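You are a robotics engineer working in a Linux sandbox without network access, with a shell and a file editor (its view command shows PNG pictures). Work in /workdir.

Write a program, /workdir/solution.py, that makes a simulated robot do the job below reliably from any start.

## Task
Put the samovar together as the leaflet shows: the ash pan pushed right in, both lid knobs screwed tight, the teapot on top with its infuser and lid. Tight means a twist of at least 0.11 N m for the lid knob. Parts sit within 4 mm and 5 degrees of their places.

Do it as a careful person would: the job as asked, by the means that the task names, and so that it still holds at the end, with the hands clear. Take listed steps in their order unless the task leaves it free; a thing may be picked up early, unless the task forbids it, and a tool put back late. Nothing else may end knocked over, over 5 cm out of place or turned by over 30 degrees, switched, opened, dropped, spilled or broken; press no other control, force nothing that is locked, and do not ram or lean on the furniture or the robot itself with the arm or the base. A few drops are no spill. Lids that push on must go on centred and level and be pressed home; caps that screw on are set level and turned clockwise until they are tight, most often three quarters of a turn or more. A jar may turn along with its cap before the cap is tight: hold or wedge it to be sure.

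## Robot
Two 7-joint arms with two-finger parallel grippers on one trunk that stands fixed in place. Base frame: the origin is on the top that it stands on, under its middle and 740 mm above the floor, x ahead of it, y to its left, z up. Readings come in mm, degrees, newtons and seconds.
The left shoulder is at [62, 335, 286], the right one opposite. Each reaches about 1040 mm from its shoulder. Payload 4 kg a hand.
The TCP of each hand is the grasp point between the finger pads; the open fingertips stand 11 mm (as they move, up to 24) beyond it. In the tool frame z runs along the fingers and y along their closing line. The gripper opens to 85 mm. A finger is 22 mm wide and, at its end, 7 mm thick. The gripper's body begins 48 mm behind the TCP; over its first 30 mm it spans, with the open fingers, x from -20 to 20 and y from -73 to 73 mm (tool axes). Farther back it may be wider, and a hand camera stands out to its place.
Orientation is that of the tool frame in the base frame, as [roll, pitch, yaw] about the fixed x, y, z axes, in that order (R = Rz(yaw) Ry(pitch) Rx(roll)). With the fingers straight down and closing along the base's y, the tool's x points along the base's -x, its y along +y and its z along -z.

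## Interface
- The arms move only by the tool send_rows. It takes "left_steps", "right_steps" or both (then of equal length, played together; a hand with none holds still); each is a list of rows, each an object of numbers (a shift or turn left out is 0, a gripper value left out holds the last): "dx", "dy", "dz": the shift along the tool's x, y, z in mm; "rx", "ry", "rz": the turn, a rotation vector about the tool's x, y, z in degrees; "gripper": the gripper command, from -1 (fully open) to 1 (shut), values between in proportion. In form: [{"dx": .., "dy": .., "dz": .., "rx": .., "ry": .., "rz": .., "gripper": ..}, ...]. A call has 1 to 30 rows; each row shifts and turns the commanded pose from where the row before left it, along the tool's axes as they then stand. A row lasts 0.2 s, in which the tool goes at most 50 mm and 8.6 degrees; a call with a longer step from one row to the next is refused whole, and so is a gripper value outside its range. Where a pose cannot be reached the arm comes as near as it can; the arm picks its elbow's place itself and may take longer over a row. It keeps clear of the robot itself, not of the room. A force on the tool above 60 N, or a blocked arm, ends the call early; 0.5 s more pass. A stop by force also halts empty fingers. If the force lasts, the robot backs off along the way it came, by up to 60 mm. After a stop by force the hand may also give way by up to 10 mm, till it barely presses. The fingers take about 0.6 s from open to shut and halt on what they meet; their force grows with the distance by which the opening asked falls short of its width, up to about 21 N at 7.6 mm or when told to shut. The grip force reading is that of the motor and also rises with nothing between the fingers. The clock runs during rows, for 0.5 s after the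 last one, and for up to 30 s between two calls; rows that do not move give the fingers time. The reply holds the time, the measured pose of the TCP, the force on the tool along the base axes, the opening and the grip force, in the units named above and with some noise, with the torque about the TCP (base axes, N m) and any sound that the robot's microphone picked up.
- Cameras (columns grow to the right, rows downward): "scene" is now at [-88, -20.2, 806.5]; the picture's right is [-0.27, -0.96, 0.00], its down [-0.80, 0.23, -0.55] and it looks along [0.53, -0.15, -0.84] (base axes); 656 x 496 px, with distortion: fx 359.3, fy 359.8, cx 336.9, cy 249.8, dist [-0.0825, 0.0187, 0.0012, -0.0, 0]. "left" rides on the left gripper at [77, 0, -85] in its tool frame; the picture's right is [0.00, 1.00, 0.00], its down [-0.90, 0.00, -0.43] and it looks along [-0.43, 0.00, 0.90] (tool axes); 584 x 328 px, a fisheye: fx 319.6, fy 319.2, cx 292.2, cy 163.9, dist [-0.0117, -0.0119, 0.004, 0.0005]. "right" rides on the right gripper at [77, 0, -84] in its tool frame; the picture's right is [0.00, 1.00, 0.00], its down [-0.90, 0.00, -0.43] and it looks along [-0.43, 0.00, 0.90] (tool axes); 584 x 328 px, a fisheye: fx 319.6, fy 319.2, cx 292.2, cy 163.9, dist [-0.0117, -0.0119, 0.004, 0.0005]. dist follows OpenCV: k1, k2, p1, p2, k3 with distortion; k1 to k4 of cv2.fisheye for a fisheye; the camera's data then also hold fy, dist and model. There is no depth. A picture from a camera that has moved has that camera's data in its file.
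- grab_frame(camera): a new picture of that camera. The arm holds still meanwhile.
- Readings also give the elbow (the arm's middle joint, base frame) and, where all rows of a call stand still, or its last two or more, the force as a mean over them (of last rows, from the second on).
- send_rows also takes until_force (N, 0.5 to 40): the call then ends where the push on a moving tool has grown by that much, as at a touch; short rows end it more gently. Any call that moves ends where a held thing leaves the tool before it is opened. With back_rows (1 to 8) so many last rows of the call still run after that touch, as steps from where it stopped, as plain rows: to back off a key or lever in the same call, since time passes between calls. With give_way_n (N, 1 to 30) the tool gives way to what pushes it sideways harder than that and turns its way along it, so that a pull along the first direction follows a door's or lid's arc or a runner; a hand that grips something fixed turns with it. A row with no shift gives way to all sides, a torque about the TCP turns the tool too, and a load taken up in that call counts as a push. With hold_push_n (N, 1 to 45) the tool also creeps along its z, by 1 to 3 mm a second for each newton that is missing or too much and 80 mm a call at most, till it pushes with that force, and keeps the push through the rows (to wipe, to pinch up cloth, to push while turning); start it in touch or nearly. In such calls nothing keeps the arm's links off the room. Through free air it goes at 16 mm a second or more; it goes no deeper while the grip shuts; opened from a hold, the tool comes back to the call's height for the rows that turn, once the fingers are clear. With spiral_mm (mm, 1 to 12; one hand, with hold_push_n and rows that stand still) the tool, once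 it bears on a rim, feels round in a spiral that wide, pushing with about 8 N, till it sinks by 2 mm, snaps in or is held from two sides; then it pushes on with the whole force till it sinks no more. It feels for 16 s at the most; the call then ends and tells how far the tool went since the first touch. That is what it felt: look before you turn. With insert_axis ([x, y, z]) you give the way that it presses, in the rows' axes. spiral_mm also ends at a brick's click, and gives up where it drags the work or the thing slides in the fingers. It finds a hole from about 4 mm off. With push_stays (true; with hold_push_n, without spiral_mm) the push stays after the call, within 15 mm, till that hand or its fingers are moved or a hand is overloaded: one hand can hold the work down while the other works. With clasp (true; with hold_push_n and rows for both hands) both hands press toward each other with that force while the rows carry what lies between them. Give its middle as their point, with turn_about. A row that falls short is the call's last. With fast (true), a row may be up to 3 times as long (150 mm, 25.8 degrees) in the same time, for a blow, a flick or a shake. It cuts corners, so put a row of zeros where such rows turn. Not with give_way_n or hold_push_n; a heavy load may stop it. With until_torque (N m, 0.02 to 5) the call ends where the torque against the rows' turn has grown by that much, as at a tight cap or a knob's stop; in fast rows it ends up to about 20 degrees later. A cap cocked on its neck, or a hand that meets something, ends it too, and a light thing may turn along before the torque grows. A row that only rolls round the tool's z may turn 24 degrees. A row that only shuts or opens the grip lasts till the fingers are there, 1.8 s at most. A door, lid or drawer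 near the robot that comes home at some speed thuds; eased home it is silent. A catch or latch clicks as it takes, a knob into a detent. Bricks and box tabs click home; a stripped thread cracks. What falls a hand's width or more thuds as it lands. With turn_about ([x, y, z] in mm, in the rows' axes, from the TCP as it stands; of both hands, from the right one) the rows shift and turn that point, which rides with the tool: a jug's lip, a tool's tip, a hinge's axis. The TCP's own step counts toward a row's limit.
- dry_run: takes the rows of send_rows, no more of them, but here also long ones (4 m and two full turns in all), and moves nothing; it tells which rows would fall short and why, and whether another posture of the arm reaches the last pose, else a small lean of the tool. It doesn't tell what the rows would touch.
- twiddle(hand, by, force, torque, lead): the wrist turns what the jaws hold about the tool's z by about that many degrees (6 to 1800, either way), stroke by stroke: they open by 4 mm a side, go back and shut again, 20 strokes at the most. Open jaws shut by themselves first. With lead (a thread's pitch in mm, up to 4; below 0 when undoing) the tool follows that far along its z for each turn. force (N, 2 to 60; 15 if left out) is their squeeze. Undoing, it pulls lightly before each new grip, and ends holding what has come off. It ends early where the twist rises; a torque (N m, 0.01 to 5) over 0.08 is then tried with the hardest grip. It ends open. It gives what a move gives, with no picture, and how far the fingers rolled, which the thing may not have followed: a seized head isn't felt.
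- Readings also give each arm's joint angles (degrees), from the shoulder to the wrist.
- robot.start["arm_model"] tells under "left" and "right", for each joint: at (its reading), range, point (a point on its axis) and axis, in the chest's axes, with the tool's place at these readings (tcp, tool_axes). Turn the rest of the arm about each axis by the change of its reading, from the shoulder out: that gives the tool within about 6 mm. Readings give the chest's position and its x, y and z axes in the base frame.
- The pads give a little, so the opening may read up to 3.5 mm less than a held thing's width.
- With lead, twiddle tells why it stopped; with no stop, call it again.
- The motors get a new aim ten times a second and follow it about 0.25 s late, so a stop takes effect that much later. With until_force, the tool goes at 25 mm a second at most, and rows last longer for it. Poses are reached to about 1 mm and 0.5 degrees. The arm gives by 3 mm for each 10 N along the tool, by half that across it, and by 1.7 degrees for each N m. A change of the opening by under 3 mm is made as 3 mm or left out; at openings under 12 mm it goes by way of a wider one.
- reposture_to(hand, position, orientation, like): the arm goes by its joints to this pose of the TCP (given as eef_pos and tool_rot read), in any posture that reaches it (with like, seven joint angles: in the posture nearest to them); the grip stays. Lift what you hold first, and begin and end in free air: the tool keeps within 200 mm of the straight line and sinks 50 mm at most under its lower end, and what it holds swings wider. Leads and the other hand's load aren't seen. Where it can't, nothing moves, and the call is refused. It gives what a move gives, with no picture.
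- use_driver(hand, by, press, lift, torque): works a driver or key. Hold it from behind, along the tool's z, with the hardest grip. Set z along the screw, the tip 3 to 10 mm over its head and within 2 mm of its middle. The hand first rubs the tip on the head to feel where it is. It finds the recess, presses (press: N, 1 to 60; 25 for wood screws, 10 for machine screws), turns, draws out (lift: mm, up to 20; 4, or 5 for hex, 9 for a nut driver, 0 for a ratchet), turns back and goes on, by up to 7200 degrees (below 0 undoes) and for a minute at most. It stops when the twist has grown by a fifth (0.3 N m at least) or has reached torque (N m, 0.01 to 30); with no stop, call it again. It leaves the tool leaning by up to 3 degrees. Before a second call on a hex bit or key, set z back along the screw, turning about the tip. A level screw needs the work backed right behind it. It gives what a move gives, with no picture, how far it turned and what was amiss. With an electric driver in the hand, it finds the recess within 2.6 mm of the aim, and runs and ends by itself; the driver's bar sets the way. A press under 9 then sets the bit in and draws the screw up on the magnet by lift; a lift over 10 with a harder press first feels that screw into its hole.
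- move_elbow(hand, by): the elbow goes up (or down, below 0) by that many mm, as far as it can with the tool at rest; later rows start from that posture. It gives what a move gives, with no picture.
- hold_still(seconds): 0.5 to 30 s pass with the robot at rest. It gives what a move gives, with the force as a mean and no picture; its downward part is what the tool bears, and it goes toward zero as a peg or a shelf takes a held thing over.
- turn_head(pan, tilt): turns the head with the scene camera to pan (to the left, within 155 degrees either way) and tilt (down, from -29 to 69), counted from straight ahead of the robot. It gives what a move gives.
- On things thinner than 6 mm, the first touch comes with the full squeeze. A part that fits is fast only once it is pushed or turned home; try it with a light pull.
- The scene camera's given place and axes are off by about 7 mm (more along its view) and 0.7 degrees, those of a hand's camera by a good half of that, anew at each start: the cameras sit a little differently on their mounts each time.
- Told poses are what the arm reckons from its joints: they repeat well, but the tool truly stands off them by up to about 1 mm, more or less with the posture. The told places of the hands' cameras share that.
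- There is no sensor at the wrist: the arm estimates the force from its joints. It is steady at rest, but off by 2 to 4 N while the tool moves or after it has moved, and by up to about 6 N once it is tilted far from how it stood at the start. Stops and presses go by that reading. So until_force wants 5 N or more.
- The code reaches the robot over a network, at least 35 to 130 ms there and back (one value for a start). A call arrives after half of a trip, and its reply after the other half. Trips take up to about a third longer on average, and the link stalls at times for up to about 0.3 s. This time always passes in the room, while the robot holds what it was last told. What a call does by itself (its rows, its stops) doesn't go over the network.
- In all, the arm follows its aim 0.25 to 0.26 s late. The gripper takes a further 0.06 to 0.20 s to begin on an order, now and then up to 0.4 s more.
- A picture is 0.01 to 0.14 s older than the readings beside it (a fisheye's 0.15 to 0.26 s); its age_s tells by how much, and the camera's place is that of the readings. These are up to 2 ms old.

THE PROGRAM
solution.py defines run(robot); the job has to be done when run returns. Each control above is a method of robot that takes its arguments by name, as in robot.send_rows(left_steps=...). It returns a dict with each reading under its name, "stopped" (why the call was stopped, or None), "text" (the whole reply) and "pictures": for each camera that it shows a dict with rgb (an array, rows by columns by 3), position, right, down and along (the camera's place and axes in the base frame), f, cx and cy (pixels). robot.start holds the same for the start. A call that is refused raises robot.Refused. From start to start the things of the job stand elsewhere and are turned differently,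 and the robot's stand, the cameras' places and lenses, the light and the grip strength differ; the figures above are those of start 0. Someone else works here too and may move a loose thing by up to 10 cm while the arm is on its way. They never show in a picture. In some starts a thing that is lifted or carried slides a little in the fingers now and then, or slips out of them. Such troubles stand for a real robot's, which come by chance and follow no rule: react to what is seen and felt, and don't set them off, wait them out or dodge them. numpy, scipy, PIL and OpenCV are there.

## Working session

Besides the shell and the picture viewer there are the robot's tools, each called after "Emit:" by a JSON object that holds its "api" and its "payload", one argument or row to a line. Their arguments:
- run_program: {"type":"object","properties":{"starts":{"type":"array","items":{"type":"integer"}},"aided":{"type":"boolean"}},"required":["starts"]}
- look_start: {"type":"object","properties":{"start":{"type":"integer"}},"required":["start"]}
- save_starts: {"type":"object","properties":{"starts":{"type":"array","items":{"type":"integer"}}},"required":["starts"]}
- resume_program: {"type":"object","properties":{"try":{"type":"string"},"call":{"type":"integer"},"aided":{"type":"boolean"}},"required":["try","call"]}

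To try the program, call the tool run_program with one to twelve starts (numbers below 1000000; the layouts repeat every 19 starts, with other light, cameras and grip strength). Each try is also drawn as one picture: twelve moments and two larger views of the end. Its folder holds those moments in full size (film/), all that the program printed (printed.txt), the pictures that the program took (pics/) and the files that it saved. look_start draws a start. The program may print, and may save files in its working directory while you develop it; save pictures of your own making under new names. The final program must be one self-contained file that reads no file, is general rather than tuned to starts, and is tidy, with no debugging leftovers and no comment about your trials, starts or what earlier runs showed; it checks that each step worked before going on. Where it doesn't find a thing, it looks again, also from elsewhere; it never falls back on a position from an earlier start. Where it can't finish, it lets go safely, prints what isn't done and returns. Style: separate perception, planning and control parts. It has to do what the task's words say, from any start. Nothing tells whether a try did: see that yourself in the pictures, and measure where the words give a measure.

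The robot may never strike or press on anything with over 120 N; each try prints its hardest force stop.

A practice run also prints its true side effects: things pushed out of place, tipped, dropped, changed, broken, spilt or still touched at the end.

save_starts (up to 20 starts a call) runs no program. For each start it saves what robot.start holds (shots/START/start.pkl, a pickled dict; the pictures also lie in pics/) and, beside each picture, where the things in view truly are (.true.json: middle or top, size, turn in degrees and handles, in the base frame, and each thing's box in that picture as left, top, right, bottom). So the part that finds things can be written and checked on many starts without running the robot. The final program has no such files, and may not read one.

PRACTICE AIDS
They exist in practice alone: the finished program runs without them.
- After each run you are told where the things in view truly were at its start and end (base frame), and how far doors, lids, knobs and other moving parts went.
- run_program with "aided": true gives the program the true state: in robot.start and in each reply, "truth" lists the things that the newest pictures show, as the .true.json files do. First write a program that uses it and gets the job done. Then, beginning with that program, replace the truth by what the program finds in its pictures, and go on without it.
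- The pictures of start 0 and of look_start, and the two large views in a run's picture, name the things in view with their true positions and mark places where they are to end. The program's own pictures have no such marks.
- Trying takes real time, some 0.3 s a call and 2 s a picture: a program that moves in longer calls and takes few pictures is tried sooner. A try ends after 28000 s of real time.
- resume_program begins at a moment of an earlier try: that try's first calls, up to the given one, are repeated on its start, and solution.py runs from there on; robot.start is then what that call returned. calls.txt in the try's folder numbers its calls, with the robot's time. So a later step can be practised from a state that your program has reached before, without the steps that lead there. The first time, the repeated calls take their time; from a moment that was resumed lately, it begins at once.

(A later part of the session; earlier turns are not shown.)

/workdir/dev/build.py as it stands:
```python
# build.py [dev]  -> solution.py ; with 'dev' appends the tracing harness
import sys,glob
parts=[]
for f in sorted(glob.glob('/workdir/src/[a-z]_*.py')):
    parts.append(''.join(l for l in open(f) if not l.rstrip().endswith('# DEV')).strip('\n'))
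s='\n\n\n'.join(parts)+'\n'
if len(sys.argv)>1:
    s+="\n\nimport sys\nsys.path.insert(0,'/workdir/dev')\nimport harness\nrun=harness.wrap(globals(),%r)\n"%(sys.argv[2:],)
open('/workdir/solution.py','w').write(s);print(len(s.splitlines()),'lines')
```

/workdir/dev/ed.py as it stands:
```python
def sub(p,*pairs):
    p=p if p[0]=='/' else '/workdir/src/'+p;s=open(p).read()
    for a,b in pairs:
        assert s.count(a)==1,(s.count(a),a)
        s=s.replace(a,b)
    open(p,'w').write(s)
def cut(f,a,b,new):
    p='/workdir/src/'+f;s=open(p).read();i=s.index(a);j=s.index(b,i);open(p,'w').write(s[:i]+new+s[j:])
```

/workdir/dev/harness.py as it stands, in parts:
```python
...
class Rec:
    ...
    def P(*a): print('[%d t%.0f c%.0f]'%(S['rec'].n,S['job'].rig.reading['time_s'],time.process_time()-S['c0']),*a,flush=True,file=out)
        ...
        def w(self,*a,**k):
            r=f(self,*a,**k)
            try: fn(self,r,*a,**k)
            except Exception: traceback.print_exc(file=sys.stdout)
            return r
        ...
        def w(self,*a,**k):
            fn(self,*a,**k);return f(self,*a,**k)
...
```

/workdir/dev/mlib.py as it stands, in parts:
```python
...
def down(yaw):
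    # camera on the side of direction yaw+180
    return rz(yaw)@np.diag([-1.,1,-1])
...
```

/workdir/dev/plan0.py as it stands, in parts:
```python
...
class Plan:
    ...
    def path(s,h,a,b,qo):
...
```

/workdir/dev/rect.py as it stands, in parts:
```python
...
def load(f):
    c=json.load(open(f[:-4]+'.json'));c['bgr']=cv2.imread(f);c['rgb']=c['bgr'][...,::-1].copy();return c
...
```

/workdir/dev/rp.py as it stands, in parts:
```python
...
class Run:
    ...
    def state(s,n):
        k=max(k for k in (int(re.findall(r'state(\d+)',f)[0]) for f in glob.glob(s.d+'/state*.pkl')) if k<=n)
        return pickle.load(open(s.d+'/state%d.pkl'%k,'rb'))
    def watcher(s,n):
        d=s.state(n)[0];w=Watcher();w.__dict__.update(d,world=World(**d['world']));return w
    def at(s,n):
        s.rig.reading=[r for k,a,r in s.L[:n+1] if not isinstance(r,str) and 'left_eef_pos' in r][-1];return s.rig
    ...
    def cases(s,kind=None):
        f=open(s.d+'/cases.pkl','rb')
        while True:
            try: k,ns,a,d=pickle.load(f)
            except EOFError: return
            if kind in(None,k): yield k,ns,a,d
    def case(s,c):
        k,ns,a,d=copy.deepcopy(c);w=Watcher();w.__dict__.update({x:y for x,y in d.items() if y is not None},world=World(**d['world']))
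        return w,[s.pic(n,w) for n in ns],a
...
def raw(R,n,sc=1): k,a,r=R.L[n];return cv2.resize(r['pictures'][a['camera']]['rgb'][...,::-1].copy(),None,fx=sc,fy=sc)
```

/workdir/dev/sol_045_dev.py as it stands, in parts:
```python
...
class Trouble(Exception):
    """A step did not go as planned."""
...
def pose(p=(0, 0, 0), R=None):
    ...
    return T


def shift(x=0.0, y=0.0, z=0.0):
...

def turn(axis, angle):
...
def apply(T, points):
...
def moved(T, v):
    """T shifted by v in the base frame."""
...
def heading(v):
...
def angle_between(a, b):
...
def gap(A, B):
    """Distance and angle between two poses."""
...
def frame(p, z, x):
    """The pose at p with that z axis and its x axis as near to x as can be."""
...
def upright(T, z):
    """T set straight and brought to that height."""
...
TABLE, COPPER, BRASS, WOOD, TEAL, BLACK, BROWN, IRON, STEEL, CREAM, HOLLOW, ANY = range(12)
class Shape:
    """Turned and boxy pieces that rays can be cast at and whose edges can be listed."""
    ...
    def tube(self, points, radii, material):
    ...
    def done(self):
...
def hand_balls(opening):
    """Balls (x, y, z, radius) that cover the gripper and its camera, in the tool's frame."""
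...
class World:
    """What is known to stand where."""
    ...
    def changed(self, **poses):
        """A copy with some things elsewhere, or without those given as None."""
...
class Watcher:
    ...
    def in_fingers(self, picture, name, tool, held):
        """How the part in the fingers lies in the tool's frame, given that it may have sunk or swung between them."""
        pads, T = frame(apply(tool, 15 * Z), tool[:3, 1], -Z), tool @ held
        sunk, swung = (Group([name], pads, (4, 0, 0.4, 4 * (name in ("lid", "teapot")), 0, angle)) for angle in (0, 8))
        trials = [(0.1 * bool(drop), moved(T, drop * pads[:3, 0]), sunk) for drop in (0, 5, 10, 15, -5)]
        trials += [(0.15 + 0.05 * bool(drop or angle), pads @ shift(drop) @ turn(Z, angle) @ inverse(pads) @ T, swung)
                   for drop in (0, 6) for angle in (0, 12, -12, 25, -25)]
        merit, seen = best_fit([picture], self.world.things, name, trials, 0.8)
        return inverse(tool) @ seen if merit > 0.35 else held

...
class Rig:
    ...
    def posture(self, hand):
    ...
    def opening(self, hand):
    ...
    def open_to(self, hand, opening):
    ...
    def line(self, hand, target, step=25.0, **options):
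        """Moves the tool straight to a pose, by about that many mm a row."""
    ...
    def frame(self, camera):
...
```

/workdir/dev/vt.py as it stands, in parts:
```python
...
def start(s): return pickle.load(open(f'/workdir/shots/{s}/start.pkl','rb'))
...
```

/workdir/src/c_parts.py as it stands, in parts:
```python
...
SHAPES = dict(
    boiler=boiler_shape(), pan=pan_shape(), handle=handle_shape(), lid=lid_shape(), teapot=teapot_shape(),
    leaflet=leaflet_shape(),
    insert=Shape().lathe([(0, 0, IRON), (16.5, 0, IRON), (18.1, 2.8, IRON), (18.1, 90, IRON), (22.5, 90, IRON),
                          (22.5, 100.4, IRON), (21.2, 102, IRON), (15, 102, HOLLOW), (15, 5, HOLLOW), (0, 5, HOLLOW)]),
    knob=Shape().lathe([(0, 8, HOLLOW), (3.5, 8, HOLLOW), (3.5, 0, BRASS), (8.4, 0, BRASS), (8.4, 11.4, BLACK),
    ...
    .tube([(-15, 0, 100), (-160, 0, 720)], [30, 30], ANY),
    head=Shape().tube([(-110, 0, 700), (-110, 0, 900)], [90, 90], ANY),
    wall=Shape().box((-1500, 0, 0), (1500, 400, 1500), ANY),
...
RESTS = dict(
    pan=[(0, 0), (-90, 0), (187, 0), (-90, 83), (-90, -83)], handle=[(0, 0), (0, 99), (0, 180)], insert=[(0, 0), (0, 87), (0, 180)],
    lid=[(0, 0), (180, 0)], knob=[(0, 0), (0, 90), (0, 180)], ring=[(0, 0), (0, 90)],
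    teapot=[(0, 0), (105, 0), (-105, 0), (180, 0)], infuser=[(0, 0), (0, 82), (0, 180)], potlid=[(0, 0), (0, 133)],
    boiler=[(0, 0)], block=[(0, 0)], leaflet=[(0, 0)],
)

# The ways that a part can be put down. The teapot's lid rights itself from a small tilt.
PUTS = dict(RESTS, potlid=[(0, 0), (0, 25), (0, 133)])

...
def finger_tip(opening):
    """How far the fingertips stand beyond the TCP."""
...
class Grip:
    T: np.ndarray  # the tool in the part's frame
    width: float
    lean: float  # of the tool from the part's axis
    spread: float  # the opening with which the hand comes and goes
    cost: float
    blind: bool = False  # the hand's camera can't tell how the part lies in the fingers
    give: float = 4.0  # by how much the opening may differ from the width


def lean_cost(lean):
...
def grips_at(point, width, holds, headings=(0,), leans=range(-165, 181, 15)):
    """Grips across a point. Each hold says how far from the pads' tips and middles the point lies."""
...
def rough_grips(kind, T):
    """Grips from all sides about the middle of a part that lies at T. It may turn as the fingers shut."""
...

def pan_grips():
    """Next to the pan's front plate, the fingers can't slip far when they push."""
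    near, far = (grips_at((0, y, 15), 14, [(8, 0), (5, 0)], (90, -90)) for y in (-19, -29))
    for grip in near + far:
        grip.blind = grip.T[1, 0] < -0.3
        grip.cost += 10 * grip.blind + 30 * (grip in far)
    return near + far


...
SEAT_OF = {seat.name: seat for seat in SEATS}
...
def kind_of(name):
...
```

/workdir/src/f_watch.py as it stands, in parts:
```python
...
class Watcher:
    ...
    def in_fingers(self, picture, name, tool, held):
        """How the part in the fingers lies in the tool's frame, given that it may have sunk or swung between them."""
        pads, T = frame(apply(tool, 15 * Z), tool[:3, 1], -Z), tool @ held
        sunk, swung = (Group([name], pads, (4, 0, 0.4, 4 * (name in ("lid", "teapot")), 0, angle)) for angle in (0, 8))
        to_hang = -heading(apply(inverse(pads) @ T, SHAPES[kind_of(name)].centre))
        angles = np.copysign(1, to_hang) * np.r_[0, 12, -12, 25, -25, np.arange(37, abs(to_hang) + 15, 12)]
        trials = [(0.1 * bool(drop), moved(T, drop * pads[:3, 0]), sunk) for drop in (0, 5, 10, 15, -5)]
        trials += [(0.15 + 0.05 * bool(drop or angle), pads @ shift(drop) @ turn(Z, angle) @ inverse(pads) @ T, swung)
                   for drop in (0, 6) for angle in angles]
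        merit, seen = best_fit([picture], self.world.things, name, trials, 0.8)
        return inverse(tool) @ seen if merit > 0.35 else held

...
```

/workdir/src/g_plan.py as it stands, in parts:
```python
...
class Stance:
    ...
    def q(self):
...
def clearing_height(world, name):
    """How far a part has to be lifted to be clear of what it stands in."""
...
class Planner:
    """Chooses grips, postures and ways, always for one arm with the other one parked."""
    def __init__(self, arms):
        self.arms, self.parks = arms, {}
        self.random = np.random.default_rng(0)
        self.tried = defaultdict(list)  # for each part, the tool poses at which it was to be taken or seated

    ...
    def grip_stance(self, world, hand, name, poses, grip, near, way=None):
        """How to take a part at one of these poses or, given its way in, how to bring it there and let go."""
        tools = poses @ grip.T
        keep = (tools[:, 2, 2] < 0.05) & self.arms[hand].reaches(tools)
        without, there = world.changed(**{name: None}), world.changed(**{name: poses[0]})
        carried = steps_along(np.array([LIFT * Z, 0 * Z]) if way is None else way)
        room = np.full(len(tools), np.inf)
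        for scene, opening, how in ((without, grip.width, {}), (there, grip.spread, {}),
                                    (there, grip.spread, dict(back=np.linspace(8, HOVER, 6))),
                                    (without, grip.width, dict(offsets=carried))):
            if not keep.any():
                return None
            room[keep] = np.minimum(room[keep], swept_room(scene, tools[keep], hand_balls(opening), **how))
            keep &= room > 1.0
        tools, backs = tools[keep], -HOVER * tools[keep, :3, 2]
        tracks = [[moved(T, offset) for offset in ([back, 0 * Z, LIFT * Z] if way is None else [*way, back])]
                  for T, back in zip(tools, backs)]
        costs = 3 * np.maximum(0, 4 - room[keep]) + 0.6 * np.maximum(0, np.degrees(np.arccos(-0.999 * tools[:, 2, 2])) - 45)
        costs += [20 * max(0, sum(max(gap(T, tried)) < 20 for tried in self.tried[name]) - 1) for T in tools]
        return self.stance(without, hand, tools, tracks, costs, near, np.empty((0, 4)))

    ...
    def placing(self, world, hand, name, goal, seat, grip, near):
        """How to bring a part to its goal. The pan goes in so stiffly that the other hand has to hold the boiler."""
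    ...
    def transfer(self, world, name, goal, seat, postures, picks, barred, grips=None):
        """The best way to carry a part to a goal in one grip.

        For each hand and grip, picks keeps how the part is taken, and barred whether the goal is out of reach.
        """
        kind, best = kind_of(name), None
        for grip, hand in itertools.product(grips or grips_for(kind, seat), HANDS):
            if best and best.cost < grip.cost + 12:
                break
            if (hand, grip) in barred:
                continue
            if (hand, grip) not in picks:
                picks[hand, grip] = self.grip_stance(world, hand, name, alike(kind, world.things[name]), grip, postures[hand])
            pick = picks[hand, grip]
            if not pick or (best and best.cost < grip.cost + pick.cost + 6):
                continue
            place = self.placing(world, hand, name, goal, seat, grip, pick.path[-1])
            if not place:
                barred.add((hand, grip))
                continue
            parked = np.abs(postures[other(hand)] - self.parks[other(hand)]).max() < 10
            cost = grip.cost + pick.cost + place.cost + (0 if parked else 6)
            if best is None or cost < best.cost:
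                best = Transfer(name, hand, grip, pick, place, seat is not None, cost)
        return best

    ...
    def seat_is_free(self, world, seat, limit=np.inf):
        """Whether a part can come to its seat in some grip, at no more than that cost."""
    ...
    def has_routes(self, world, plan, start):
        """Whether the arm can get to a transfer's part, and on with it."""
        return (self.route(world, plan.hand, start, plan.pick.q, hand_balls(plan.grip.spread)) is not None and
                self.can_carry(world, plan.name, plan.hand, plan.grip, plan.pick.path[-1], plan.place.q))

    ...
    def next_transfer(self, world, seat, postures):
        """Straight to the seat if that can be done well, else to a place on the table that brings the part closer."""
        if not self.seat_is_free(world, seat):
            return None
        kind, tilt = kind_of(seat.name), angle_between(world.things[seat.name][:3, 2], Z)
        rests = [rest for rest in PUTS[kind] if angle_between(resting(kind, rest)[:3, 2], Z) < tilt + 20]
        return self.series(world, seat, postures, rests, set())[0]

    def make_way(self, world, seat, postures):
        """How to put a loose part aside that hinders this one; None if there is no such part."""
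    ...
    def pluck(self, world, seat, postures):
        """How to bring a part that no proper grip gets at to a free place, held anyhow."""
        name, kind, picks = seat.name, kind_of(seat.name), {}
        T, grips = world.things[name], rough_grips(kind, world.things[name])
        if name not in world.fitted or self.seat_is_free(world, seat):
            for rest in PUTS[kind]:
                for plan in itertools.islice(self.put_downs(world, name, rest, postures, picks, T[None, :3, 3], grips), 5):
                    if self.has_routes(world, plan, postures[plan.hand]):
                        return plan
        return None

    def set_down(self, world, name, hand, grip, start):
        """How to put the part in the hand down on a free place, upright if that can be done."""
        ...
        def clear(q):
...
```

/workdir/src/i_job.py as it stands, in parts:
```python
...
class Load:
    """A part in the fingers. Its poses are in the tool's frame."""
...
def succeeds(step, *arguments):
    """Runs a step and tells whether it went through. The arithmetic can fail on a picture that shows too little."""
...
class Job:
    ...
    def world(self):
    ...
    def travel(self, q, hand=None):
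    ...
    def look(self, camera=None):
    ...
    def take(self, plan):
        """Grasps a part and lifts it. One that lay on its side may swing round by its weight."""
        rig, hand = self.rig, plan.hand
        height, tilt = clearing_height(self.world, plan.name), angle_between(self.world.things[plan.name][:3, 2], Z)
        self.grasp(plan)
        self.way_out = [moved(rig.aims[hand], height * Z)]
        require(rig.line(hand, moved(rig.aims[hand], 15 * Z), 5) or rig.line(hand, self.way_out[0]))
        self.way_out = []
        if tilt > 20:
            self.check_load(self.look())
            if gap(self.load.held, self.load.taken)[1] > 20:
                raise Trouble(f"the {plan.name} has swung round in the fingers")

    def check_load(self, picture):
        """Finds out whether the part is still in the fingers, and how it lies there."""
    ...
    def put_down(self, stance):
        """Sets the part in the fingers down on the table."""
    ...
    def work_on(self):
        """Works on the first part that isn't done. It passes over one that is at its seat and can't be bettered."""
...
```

View /tmp/m.png

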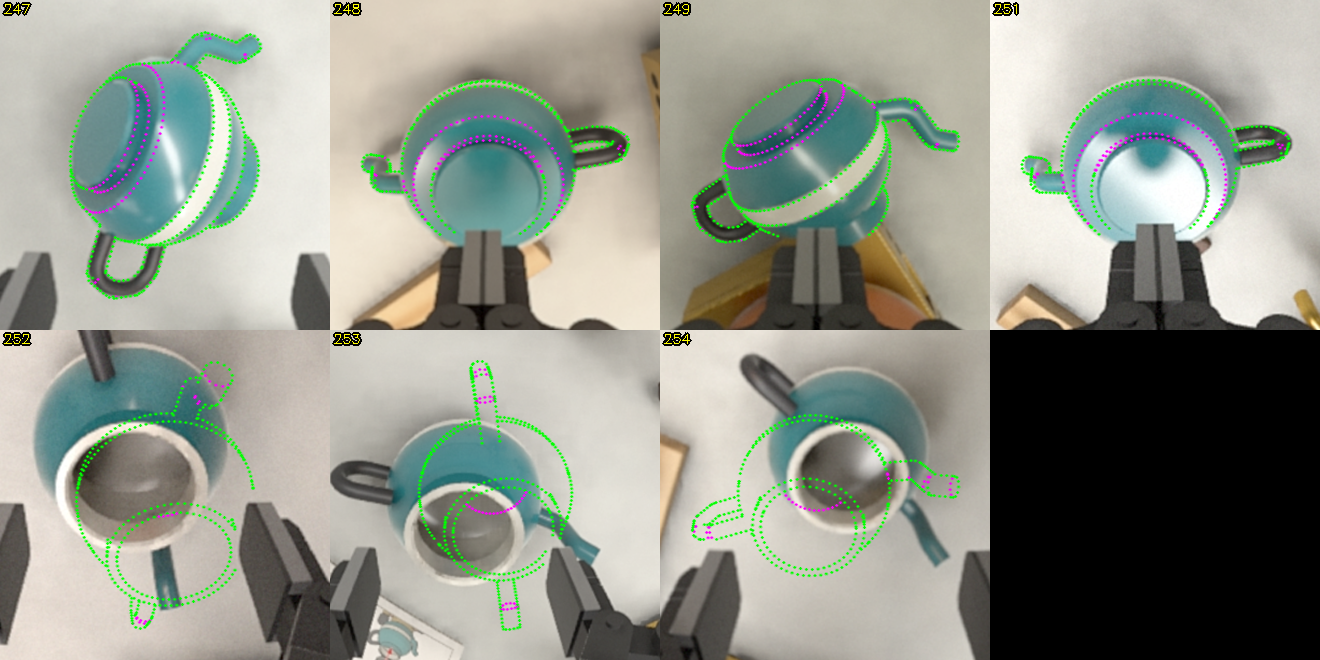

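```bash
cd /workdir && cat > /tmp/e.py <<'E'
from ed import *
sub('f_watch.py',('''        to_hang = -heading(apply(inverse(pads) @ T, SHAPES[kind_of(name)].centre))
        angles = np.copysign(1, to_hang) * np.r_[0, 12, -12, 25, -25, np.arange(37, abs(to_hang) + 15, 12)]
''',''),('for angle in angles]','for angle in (0, 12, -12, 25, -25)]'))
sub('i_job.py',('''        """Grasps a part and lifts it. One that lay on its side may swing round by its weight."""
        rig, hand = self.rig, plan.hand
        height, tilt = clearing_height(self.world, plan.name), angle_between(self.world.things[plan.name][:3, 2], Z)
''','''        rig, hand = self.rig, plan.hand
        height = clearing_height(self.world, plan.name)
'''),('''        if tilt > 20:
            self.check_load(self.look())
            if gap(self.load.held, self.load.taken)[1] > 20:
                raise Trouble(f"the {plan.name} has swung round in the fingers")
''','''        if grip := plan.grip.lifted:
            self.load = Load(plan.name, grip, inverse(grip.T), inverse(grip.T))
'''))
sub('c_parts.py',('''may differ from the width
''','''may differ from the width
    lifted: "Grip" = None  # what becomes of the grip, if the part swings round when it is lifted
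'''),('''# The ways that a part can be put down. The teapot's lid rights itself from a small tilt.
PUTS = dict(RESTS, potlid=[(0, 0), (0, 25), (0, 133)])''','''# The ways that a part can be put down. From a tilt, the teapot's lid rights itself and the teapot sinks on its side.
PUTS = dict(RESTS, potlid=[(0, 0), (0, 25), (0, 133)], teapot=[(0, 0), (130, 0), (-130, 0), (180, 0)])'''),
('''def pan_grips():''','''def righting_grips(T):
    """Grips for a teapot that has fallen over: by its foot, or else across its neck so that it swings upright."""
    if T[2, 2] < -0.85:
        return grips_at((0, 0, 2), 48.2, [(2.5, 0)], (0, 180), (180,))
    found, neck = [], frame(apply(T, (0, 0, 66.5)), Z, T[:3, 2])
    hanging = pose(neck[:3, 3], upright(T, 0.0)[:3, :3]) @ shift(z=-66.5)
    for spread, lean, roll in itertools.product((14, 7), (15, 0, 30, -15, 45), (0, 180)):
        tool = neck @ turn(Y, 180 + lean) @ shift(-5, 0, 7 - finger_tip(51.6)) @ turn(Z, roll)
        grip = Grip(inverse(hanging) @ tool, 51.6, lean, 51.6 + spread, len(found))
        found.append(replace(grip, T=inverse(T) @ tool, lifted=grip))
    return found


def pan_grips():'''))
sub('g_plan.py',('self.placing(world, hand, name, goal, seat, grip, pick.path[-1])','self.placing(world, hand, name, goal, seat, grip.lifted or grip, pick.path[-1])'),
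('plan.hand, plan.grip, plan.pick.path[-1], plan.place.q))','plan.hand, plan.grip.lifted or plan.grip, plan.pick.path[-1], plan.place.q))'),
('''        if not self.seat_is_free(world, seat):
            return None
        kind, tilt = kind_of(seat.name), angle_between(world.things[seat.name][:3, 2], Z)
''','''        kind, tilt = kind_of(seat.name), angle_between(world.things[seat.name][:3, 2], Z)
        if (kind == "teapot" and tilt > 45) or not self.seat_is_free(world, seat):
            return None
'''),
('''        name, kind, picks = seat.name, kind_of(seat.name), {}
        T, grips = world.things[name], rough_grips(kind, world.things[name])
''','''        name, kind, T, picks = seat.name, kind_of(seat.name), world.things[seat.name], {}
        grips = righting_grips(T) if kind == "teapot" else rough_grips(kind, T)
'''))
E
dev/py /tmp/e.py; cat > /tmp/t.py <<'E'
from rp import *
import time
for s in ('046_start247','046_start248','046_start249','046_start251','045_start1067'):
    R=Run(s);n=len(R.L)-1 if s[:3]=='046' else 372
    if s[:3]=='046': w=R.watcher(n)
    else: w=R.case([c for c in R.cases('measure') if c[1][-1]==372][0])[0]
    rig=R.at(n);P=Planner(rig.arms);P.parks=R.state(n)[1]
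    t=time.time();q=(w.world,SEAT_OF['teapot'],P.parks)
    p=P.next_transfer(*q) or P.make_way(*q) or P.pluck(*q)
    print(s,'%.1f'%(time.time()-t),p and (p.hand,p.grip.lean,p.grip.spread,round(p.cost),p.pick.q.round(),p.place.q.round(),p.place.T[:3,3].round(),p.place.T[:3,2]))
    T=w.world.things['teapot'];print('  neck in boiler',apply(inverse(w.world.things['boiler'])@T,(0,0,66.5)))
E
dev/py /tmp/t.py
```

```text
046_start247 0.4 ('left', 15, 65.6, 22, array([ 83.,  30.,   0., 109.,  18.,  48.,  51.]), array([48., 32.,  0., 97., 18., 56., 68.]), array([419.,  44.,  78.]), array([ 0.16,  0.21, -0.97]))
  neck in boiler [ 234.74 -160.72   26.18]
046_start248 0.4 ('left', 180, 62.2, 113, array([ 57.,  36.,   0.,  83.,   0.,  61., -48.]), array([ 20.,  53., -12.,  76., -14.,  95.,  63.]), array([340.,  74.,  76.]), array([-0.77,  0.  , -0.64]))
  neck in boiler [ -46.29 -164.2     4.8 ]
046_start249 0.1 None
  neck in boiler [ 81.29 -57.64  33.24]
046_start251 0.3 ('right', 180, 62.2, 110, array([ 73.,  20.,   0., 111.,  -0.,  48.,  27.]), array([ 76.,  44.,   0.,  96.,  10.,  89., -81.]), array([176., -85.,  76.]), array([-0.  , -0.77, -0.64]))
  neck in boiler [-270.8   -3.5    4.8]
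045_start1067 2.3 ('right', 45, 65.6, 36, array([80., 59., 12., 72., 52., 28., 89.]), array([ 71.,  40.,   0., 102.,  12.,  82.,  11.]), array([ 201., -111.,   73.]), array([-0.02, -0.71, -0.71]))
  neck in boiler [-105.91  238.67   26.95]
```

```bash
cd /workdir && W=260 dev/log 046_start250 56 153 | cut -c1-260; sed -n 1,213p src/d_body.py
```

```text
[56 t144] Trouble: FORCED insert
[56 t144] STATE insert
[57 t144] review scene changed ['insert 168'] missing []
[57 t144] TAKE insert left table [156. 115.] lean 45 w 45 cost 61 [98. 66. -45. 70. 76. 94. 40.] [35. 44. -45. 102. 14. 90. 152.]
[64 t166] send left at [13.4 -252.8 55.1] err [-0.2 -0.1 -0.6] F [0.6 -0.3 2.] op 58.9 
[65 t166] measure insert [87.3 -270.5 20.8] 1.00/0.74/0.98 1.00/0.75/0.98 <insert [-0.7 -0.5 0.8] yaw - tilt 87.4/87>
[66 t167] send left at [14.5 -252.7 54.7] err [-5.1 3. 5.3] F [0. 0.5 2.4] op 58.9 the arm fell short 
[66 t167] Trouble: the arm fell short
[67 t168] STATE insert
[68 t168] TAKE insert left table [154. 73.] lean 60 w 45 cost 62 [87. 50. -40. 94. 73. 64. 27.] [68. 36. 0. 108. -2. 67. 28.]
[74 t199] send left at [25.4 -245.6 63.2] err [-0.9 1.2 2.6] F [-0.1 0.8 2.2] op 58.9 
[75 t199] measure insert [88. -270.6 20.3] 1.00/0.80/0.98 1.00/0.82/0.97 <insert [0. -0.6 0.3] yaw - tilt 87.4/87>
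[76 t200] send left at [25.3 -245.6 63.3] err [-4.2 4. 10.1] F [-0.1 0.7 2.3] op 58.9 the arm fell short 
[76 t200] Trouble: the arm fell short
[77 t201] STATE insert
[78 t201] TAKE insert left table [297. -223.] lean 60 w 45 cost 81 [75. 66. -70. 93. 91. 89. 23.] [49. 68. -21. 39. -5. 93. -26.]
[84 t238] send left at [25.6 -246.7 61.1] err [0.1 0.1 1.1] F [-0.2 1. 1.8] op 58.9 
[85 t238] measure insert [87.5 -270.3 20.] 1.00/0.82/0.98 1.00/0.84/0.97 <insert [-0.5 -0.3 0.] yaw - tilt 87.3/87>
[86 t238] send left at [25.2 -246.6 61.3] err [-3.9 2.7 8.2] F [-0.1 1.2 1.8] op 58.9 the arm fell short 
[86 t238] Trouble: the arm fell short
[87 t239] STATE insert
[88 t239] TAKE insert left table [221. -157.] lean -60 w 45 cost 89 [87. 50. -40. 94. 73. 64. -153.] [73. 35. -17. 114. 72. 35. -84.]
[96 t286] send left at [25.1 -246.3 61.7] err [-0.9 0.5 1.7] F [0.2 1.8 2.] op 58.9 
[97 t286] measure insert [87.6 -270.7 19.5] 1.00/0.81/0.91 0.99/0.73/0.92 <insert [-0.4 -0.7 -0.5] yaw - tilt 87.6/87>
[98 t286] send left at [25. -246.3 62.] err [-4. 3.4 9.8] F [0.2 1.8 1.9] op 58.9 the arm fell short 
[98 t286] Trouble: the arm fell short
[99 t287] STATE insert
[100 t287] TAKE insert right table [225. -150.] lean -45 w 45 cost 93 [143. 39. -0. 129. 8. 57. -156.] [85. 40. 16. 115. 15. 64. -134.]
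[113 t353] send right at [16.3 -246.8 52.5] err [0.1 0.1 -0.2] F [0.8 -0.6 -0.5] op 59.3 
[114 t353] measure insert [86.9 -269.6 18.6] 1.00/0.70/0.93 1.00/0.71/0.93 <insert [-1.1 0.4 -1.4] yaw - tilt 87.1/87>
[116 t355] send right at [18.6 -247.3 48.5] err [-14.4 7.4 16.1] F [1.3 -1.9 0.1] op 59.3 the arm fell short 
[117 t356] send right at [18.6 -247.3 48.6] err [-14.4 7.4 16.2] F [1.3 -1.9 0.2] op 59.3 the arm fell short 
[117 t356] Trouble: the fingers bear on something on their way to the insert
[118 t357] STATE insert
[119 t357] TAKE insert right table [256. -194.] lean -30 w 45 cost 69 [166. 52. 12. 121. 2. 64. -168.] [39. 24. 0. 111. 3. 75. 5.]
[124 t369] send right at [7.5 -251.9 44.7] err [0.7 0. -0.1] F [1.1 -1.1 0.5] op 59.3 
[125 t369] measure insert [87.3 -269.6 18.6] 1.00/0.78/0.94 1.00/0.79/0.95 <insert [-0.7 0.4 -1.4] yaw - tilt 87.2/87>
[127 t371] send right at [11.5 -253.2 42.2] err [-18.7 3.9 12.8] F [0.6 -2.7 0.2] op 59.3 the arm fell short 
[128 t372] send right at [12.4 -252.9 41.] err [-17.8 4.2 11.6] F [0.7 -3.1 -0.9] op 59.3 the arm fell short 
[129 t372] send right at [12.3 -252.8 41.] err [-17.9 4.3 11.6] F [0.9 -3.1 -1.] op 59.3 the arm fell short 
[129 t372] Trouble: the fingers bear on something on their way to the insert
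[130 t373] STATE insert
[131 t373] TAKE insert right seat lean -15 w 45 cost 78 [138. 72. -30. 107. 26. 86. 155.] [63. 24. 0. 75. 10. 69. 138.]
[141 t401] send right at [2.9 -250.6 34.2] err [0.5 0.3 0.] F [1. -0.4 -0.3] op 59.3 
[142 t401] measure insert [87.7 -270.5 19.1] 1.00/0.83/0.96 1.00/0.82/0.97 <insert [-0.3 -0.5 -0.9] yaw - tilt 87.3/87>
[144 t403] send right at [12.5 -254.4 31.4] err [-16.3 3.1 5.3] F [0.8 -1.8 -0.8] op 59.3 the arm fell short 
[145 t404] send right at [13.4 -254.1 31.3] err [-15.4 3.4 5.2] F [0.1 -3. -1.] op 59.3 the arm fell short 
[145 t404] Trouble: the fingers bear on something on their way to the insert
[153 t428] Not done: insert, lid, ring, teapot
[153 t428] END real 958 s
from c_parts import *  # DEV


def spin_matrices(axis, angles):
    K = np.cross(np.eye(3), axis)
    a = np.radians(angles)[:, None, None]
    return np.eye(3) + np.sin(a) * K + (1 - np.cos(a)) * (K @ K)


def hand_balls(opening):
    """Balls (x, y, z, radius) that cover the gripper and its camera, in the tool's frame."""
    y, tip, knuckle = opening / 2, finger_tip(opening), 60 + opening / 12
    half = [(x, y + dy, tip - 0.5, 0.5) for x in (-10.5, 0, 10.5) for dy in (0.5, 6.5)]
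    half += [(x, y + dy, tip - dz, 3.5) for x in (-7.5, 0, 7.5) for dy in (3.5, 9.5) for dz in (9, 17, 25, 33)]
    half += [(x, y + 11, tip - 42, 9) for x in (-7, 7)] + [(x, y + 21, tip - 52, 12) for x in (-8, 8)]
    half += [(x, knuckle - 13, tip - 86, 16) for x in (-7, 7)] + [(0, (y + knuckle) / 2 + 4, tip - 69, 17)]
    half += [(0, 18, -70, 24), (0, 44, -92, 24), (45, 25, -165, 36)]
    middle = [(0, 0, -100, 42), (0, 0, -125, 42), (0, 0, -150, 46), (78, 0, -99, 28), (50, 0, -122, 28)]
    return np.vstack([half, np.multiply(half, (1, -1, 1, 1)), middle])


class Arm:
    """Kinematics of one arm; joint angles come as arrays of shape (n, 7)."""

    # Balls that cover the links: between which joints, how far along, and the radius.
    LINKS = np.array([(0, 1, -0.6, 55), (0, 1, 0, 52), (0, 1, 0.5, 52), (1, 3, 0, 62), (1, 3, 0.15, 56), (1, 3, 0.3, 54),
                      (1, 3, 0.45, 54), (1, 3, 0.6, 54), (1, 3, 0.75, 56), (1, 3, 0.88, 60), (3, 5, 0, 66),
                      (3, 5, 0.2, 56), (3, 5, 0.4, 50), (3, 5, 0.6, 48), (3, 5, 0.8, 52), (5, 6, 0, 56),
                      (5, 6, 0.35, 52), (5, 6, 0.7, 46), (5, 6, 1, 46), (5, 6, 1.3, 44)])

    def __init__(self, model, chest):
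        points, axes = np.array(model["point"], float), unit(model["axis"])
        tool = pose(model["tcp"], Rotation.from_matrix(np.array(model["tool_axes"]).T).as_matrix())
        for i, angle in enumerate(model["at"]):
            back = pose(points[i]) @ turn(axes[i], -angle) @ pose(-points[i])
            points[i + 1:], axes[i + 1:] = apply(back, points[i + 1:]), axes[i + 1:] @ back[:3, :3].T
            tool = back @ tool
        self.points, self.axes, self.tool = apply(chest, points), axes @ chest[:3, :3].T, chest @ tool
        self.signs = np.sign(self.axes[:, 1] + self.axes[:, 2])
        self.clockwise = np.sign(self.axes[6] @ self.tool[:3, 2])  # the sense of the last joint
        self.low, self.high = np.array(model["range"], float).T
        self.low[5] = 5.0
        self.shoulder = self.points[1]
        self.upper, self.fore = self.points[3, 2] - self.points[1, 2], self.points[5, 2] - self.points[3, 2]
        self.hand = self.tool[2, 3] - self.points[5, 2]
        self.shunned = np.empty((0, 7))  # postures that the arm failed to get to, or got stuck in

    def shun(self, q):
        self.shunned = np.vstack([self.shunned, q])

    def forward(self, q):
        """Joint points, joint axes and the tool's pose."""
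        q = np.atleast_2d(q)
        R, p = np.tile(np.eye(3), (len(q), 1, 1)), np.tile(self.points[0], (len(q), 1))
        points, axes = np.empty((len(q), 7, 3)), np.empty((len(q), 7, 3))
        links = np.diff(np.vstack([self.points, self.tool[:3, 3]]), axis=0)
        for i in range(7):
            points[:, i], axes[:, i] = p, R @ self.axes[i]
            R = R @ spin_matrices(self.axes[i], q[:, i])
            p = p + R @ links[i]
        T = np.tile(np.eye(4), (len(q), 1, 1))
        T[:, :3, :3], T[:, :3, 3] = R @ self.tool[:3, :3], p
        return points, axes, T

    def tool_pose(self, q):
        return self.forward(q)[2][0]

    def tool_places(self, q):
        return self.forward(q)[2][:, :3, 3]

    def link_balls(self, q, carried=np.empty((0, 4))):
        """The middles and radii of the links' balls, and after them of those that ride with the tool."""
        points, _, T = self.forward(q)
        a, b, s = self.LINKS[:, 0].astype(int), self.LINKS[:, 1].astype(int), self.LINKS[:, 2:3]
        tool = np.einsum("nij,kj->nki", T[:, :3, :3], carried[:, :3]) + T[:, None, :3, 3]
        return np.concatenate([points[:, a] * (1 - s) + points[:, b] * s, tool], 1), np.r_[self.LINKS[:, 3], carried[:, 3]]

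    def balls(self, q, opening):
        """All balls of the arm in one posture."""
        centres, radii = self.link_balls(q, hand_balls(opening))
        return np.c_[centres[0], radii]

    def slack(self, q):
        """How far the joints are from their ends."""
        return np.minimum(q - self.low, self.high - q).min(axis=-1)

    def reaches(self, T):
        span = np.linalg.norm(T[..., :3, 3] - self.hand * T[..., :3, 2] - self.shoulder, axis=-1)
        return (span > 260) & (span < self.upper + self.fore - 8)

    def refine(self, q, T, rounds=5):
        """The postures nearest to q that put the tool at T, and which of them do."""
        q = np.array(q, float, ndmin=2)
        for i in range(rounds + 1):
            points, axes, now = self.forward(q)
            D = T[..., :3, :3] @ now[:, :3, :3].transpose(0, 2, 1)
            twist = 0.5 * np.stack([D[:, 2, 1] - D[:, 1, 2], D[:, 0, 2] - D[:, 2, 0], D[:, 1, 0] - D[:, 0, 1]], 1)
            error = np.hstack([T[..., :3, 3] - now[:, :3, 3], 300 * twist])
            done = np.linalg.norm(error, axis=1) < 0.3
            if i == rounds or done.all():
                return q, done
            J = np.concatenate([np.cross(axes, now[:, None, :3, 3] - points), 300 * axes], axis=2)
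            step = J @ np.linalg.solve(J.transpose(0, 2, 1) @ J + 20 * np.eye(6), error[..., None])
            q += np.clip(np.degrees(step[..., 0]), -15, 15)

    def postures(self, T):
        """Rough postures that put the tool at T with the elbow in a row of places."""
        if not self.reaches(T):
            return np.empty((0, 7))
        reach = T[:3, 3] - self.hand * T[:3, 2] - self.shoulder
        span = np.linalg.norm(reach)
        along = reach / span
        up = unit(Z - along * along[2] + 1e-6 * X)
        foot = (span ** 2 + self.upper ** 2 - self.fore ** 2) / (2 * span)
        a = np.radians(np.arange(-90, 91, 10))[:, None]
        elbow = foot * along + np.sqrt(self.upper ** 2 - foot ** 2) * (np.cos(a) * up + np.sin(a) * np.cross(along, up))
        side, elbow = np.repeat([1, -1], len(elbow)), np.tile(elbow, (2, 1))
        q1 = np.degrees(np.arctan2(side * elbow[:, 1], side * elbow[:, 0]))
        q2 = side * np.degrees(np.arccos(np.clip(elbow[:, 2] / self.upper, -1, 1)))
        R = spin_matrices(Z, q1) @ spin_matrices(Y, q2)
        fore = np.einsum("nji,nj->ni", R, unit(reach - elbow))
        q3, q4 = np.degrees(np.arctan2(fore[:, 1], fore[:, 0])), np.degrees(np.arccos(fore[:, 2]))
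        R = R @ spin_matrices(Z, q3) @ spin_matrices(Y, q4)
        W = R.transpose(0, 2, 1) @ T[:3, :3] @ self.tool[:3, :3].T
        q5, q7 = np.degrees(np.arctan2(W[:, 1, 2], W[:, 0, 2])), np.degrees(np.arctan2(W[:, 2, 1], -W[:, 2, 0]))
        q = np.column_stack([q1, q2, q3, q4, q5, np.degrees(np.arccos(np.clip(W[:, 2, 2], -1, 1))), q7]) * self.signs
        return q[self.slack(q) > 3]


@dataclass
class World:
    """What is known to stand where."""
    things: dict = field(default_factory=lambda: {"mast": np.eye(4), "head": np.eye(4)})
    table: tuple = None  # its pose and its half sizes
    fitted: set = field(default_factory=set)  # the parts that are at their seats
    threaded: set = field(default_factory=set)  # the knobs that were screwed on to their studs

    def changed(self, **poses):
        """A copy with some things elsewhere, or without those given as None."""
        things = {name: T for name, T in {**self.things, **poses}.items() if T is not None}
        return replace(self, things=things)

    def middle(self, name):
        return apply(self.things[name], SHAPES[kind_of(name)].centre)

    def samovar(self, boiler=None):
        """The poses of the boiler and of all that is fitted to it, if need be for another pose of the boiler."""
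        change = np.eye(4) if boiler is None else boiler @ inverse(self.things["boiler"])
        return {name: change @ self.things[name] for name in ("boiler", *sorted(self.fitted))}

    def goal(self, seat):
        """Where a part is to sit: as near to its place on the boiler as the part that carries it lets it be."""
        boiler = self.things["boiler"]
        carrier = nearest_alike(seat.on, self.things[seat.on], boiler @ PLACES[seat.on])
        off = (apply(carrier @ inverse(PLACES[seat.on]), seat.place) - apply(boiler, seat.place)) * (1, 1, 0)
        return moved(boiler @ pose(seat.place), unit(off) * max(0.0, np.linalg.norm(off) - seat.play))

    def offset(self, seat):
        """How a part lies in the frame of its goal."""
        goal = self.goal(seat)
        return inverse(goal) @ nearest_alike(kind_of(seat.name), self.things[seat.name], goal)

    def is_fast(self, seat):
        """Whether a part sticks in its slot or on its thread, so that it can't be lifted."""
        if kind_of(seat.name) not in ("pan", "knob") or seat.on not in self.samovar():
            return False
        offset = self.offset(seat)
        aside, out = np.linalg.norm(np.cross(offset[:3, 3], seat.way)), -offset[:3, 3] @ seat.way
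        return seat.name in self.threaded or (aside < 6 and out < seat.depth - 5 and gap(offset, np.eye(4))[1] < 15)

    def turn_lid_with(self, seat):
        """Turns the lid and its knobs to where this knob was seen."""
        lid = self.things["lid"]
        was, seen = (heading(T[:3, 3] - lid[:3, 3]) for T in (self.goal(seat), self.things[seat.name]))
        self.things["lid"] = lid @ turn(Z, seen - was)
        self.things.update({each.name: self.goal(each) for each in SEATS if each.thread and each.name in self.fitted and each != seat})

    def top(self):
        """The top of the samovar."""
        height = max(apply(T, SHAPES[kind_of(name)].skin)[:, 2].max() for name, T in self.samovar().items())
        return apply(self.things["boiler"], height * Z)

    def inside_table(self, points):
        T, half = self.table
        return (half - np.abs(apply(inverse(T), points)[..., :2])).min(-1)

    def floor(self, points):
        """The height of what a loose part would rest on at these points."""
        if "block" not in self.things:
            return np.zeros(points.shape[:-1])
        return BLOCK[2] * (np.abs(apply(inverse(self.things["block"]), points)[..., :2]) < BLOCK[:2]).all(-1)

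    def floors_about(self, point, span):
        return np.unique(self.floor(point + span * np.mgrid[-1:2, -1:2, 0:1].reshape(3, -1).T))

    def has_place(self, name, T):
        """Whether a thing at that pose would rest on the table or the block, clear of the others."""
        shape, others = SHAPES[kind_of(name)], self.changed(**{name: None})
        points = apply(T, np.vstack([shape.skin, shape.centre]))
        borne = np.abs(others.floors_about(points[-1], 5) - points[:, 2].min()).min() < 5
        room = others.room(points[:, None], 0.0)
        return borne and self.inside_table(points[-1]) > -10 and room.min() > -6 and np.median(room) > 2

    def room(self, centres, radii, enough=40.0, table=True):
        """The least gap between each set of balls and the table or the things on it."""
        points, radii = centres.reshape(-1, 3), np.broadcast_to(radii, centres.shape[:-1]).ravel()
        d = np.minimum(points[:, 2] - radii + (0 if table else enough), enough)
        for name, T in self.things.items():
            shape = SHAPES[kind_of(name)]
            near = np.flatnonzero(np.sum((points - self.middle(name)) ** 2, 1) < (shape.radius + radii + enough) ** 2)
            if len(near):
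                d[near] = np.minimum(d[near], shape.distance((points[near] - T[:3, 3]) @ T[:3, :3]) - radii[near])
        return d.reshape(centres.shape[:-1]).min(-1)
```

```bash
cd /workdir && cat > /tmp/t.py <<'E'
from rp import *
R=Run('046_start250')
for n,h in ((66,'left'),(76,'left'),(86,'left'),(98,'left'),(117,'right'),(129,'right'),(145,'right')):
    rig=R.at(n);b=hand_balls(rig.opening(h));c=apply(rig.tool(h),b[:,:3]);s=rig.arms['right'].shoulder
    d=np.linalg.norm((c-s)[:,:2],axis=1)-b[:,3];i=d.argmin()
    print(n,s,d[i].round(1),c[i].round(),b[i],R.L[n][2]['text'].split('\n')[-1][:200] if n==66 else '')
print(R.L[66][2]['text'][-900:])
cv2.imwrite('/tmp/m.png',np.hstack([raw(R,65),raw(R,114)]))
E
dev/py /tmp/t.py; sed -n 1,170p src/b_shape.py | grep -n "def \|^class"
```

```text
66 [  59.94 -335.28  285.6 ] 54.1 [  26. -292.   48.] [-10.5  -35.95  18.54   0.5 ] head pan, tilt: [7.1, 64.8]
76 [  59.94 -335.28  285.6 ] 54.6 [  35. -286.   61.] [-10.5  -35.95  18.54   0.5 ] 
86 [  59.94 -335.28  285.6 ] 53.7 [  35. -287.   59.] [-10.5  -35.95  18.54   0.5 ] 
98 [  59.94 -335.28  285.6 ] 54.1 [  35. -287.   60.] [10.5  35.95 18.54  0.5 ] 
117 [  59.94 -335.28  285.6 ] 55.6 [  31. -287.   52.] [10.5  36.15 18.45  0.5 ] 
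129 [  59.94 -335.28  285.6 ] 54.5 [  25. -293.   40.] [10.5  36.15 18.45  0.5 ] 
145 [  59.94 -335.28  285.6 ] 53.1 [  26. -294.   36.] [10.5  36.15 18.45  0.5 ] 
_pos: [14.5, -252.7, 54.7]
left_tool_rot: [-179.9, 42.1, 167.5]
left_contact_force: [0.0, 0.5, 2.4]
left_wrist_torque: [0.17, 0.11, -0.12]
left_opening: 58.9
left_grasp_force: 0.0
left_joint angles: [94.8, 67.8, -42.9, 72.6, 77.9, 89.1, 38.6]
left_elbow: [35.1, -56.9, 449.1]
left hand out of reach, approached as far as the arm can: row 1 (row 1: the arm would meet the robot's body; short by 8.0 mm and 0.0 degrees)
right_eef_pos: [446.8, -469.2, 438.9]
right_tool_rot: [-179.9, 0.2, 50.1]
right_contact_force: [0.1, 0.5, 0.5]
right_wrist_torque: [-0.09, 0.19, -0.15]
right_opening: 85.0
right_grasp_force: 0.0
right_joint angles: [-19.2, 14.1, 1.0, 65.9, -0.1, 100.2, 70.2]
right_elbow: [155.1, -369.0, 694.1]
left joints allow a turn about the tool's z of: [100.0, 0.0]
chest position: [-0.1, 0.1, 285.6]
chest axes: [[1.0, 0.0, 0.0], [0.0, 1.0, 0.0], [0.0, 0.0, 1.0]]
head pan, tilt: [7.1, 64.8]
10:class Shape:
13:    def __init__(self):
17:    def lathe(self, profile, origin=(0, 0, 0), axis=Z):
28:    def tube(self, points, radii, material):
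35:    def box(self, low, high, material, T=np.eye(4)):
42:    def rounded_box(self, low, high, radius, material):
50:    def done(self):
61:    def lumps(self):
70:    def distance(self, points):
90:    def ring_points(self, spacing):
99:    def edges(self, eye, spacing):
112:    def cast(self, eye, rays):
127:    def meet_cones(self, eye, rays):
139:    def meet_discs(self, eye, rays):
146:    def meet_boxes(self, eye, rays):
156:def fractions(counts):
161:def along_lines(lines, spacing):
169:def first_hit(t):
```

View /tmp/m.png

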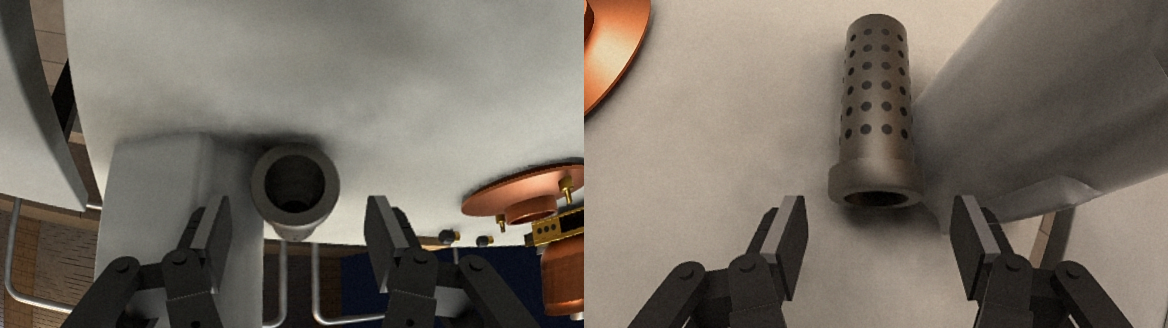

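```bash
cd /workdir && cat > /tmp/e.py <<'E'
from ed import *
sub('c_parts.py',('''    head=Shape()''','''    foot=Shape().tube([(0, 0, 0), (0, 0, 280)], [55, 55], ANY),
    head=Shape()'''))
sub('g_plan.py',('''        self.random = np''','''        self.feet = {f"foot {hand}": pose(arm.shoulder * (1, 1, 0)) for hand, arm in arms.items()}
        self.random = np'''),('without, there = world.changed(**{name: None}), world.changed(**{name: poses[0]})','without, there = world.changed(**{name: None}), world.changed(**{name: poses[0]}, **self.feet)'))
E
dev/py /tmp/e.py
cat > dev/topple.py <<'E'
# practice only: tips the teapot over on a free place, and ends when it has been brought over its seat again
DROPPED=[];RND=[]
def _fi(j,stance,seat):
    if not RND: RND.append(np.random.default_rng(int(abs(j.rig.robot.start['pictures']['scene']['f'])*1000)))
    r=RND[0];rig,h=j.rig,j.hand
    st=j.planner.set_down(j.world,seat.name,h,j.load.grip,rig.posture(h))
    if len(DROPPED)<3:
        DROPPED.append(seat.name);j.planner.tried.clear()
        j.travel(st.q)
        rig.line(h,rig.aims[h]@turn(X,r.choice([-1,1])*r.uniform(45,58)))
        rig.open_to(h,rig.opening(h)+25);rig.line(h,moved(rig.aims[h],60*Z));rig.open_to(h,0)
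        raise Trouble('FORCED %s'%seat.name)
    j.put_down(st);j.done.add(seat.name)
Job.fit_in=_fi
def _as(j):
    j.done=set(SEAT_OF)-{'teapot'}
    if any(succeeds(j.survey) for _ in range(3)): j.work_on()
Job.assemble=_as
World.goal=lambda w,seat:w.things['boiler']@pose(seat.place)
PATIENCE=18
E
python3 dev/build.py dev /workdir/dev/topple.py
```

```text
2936 lines
```

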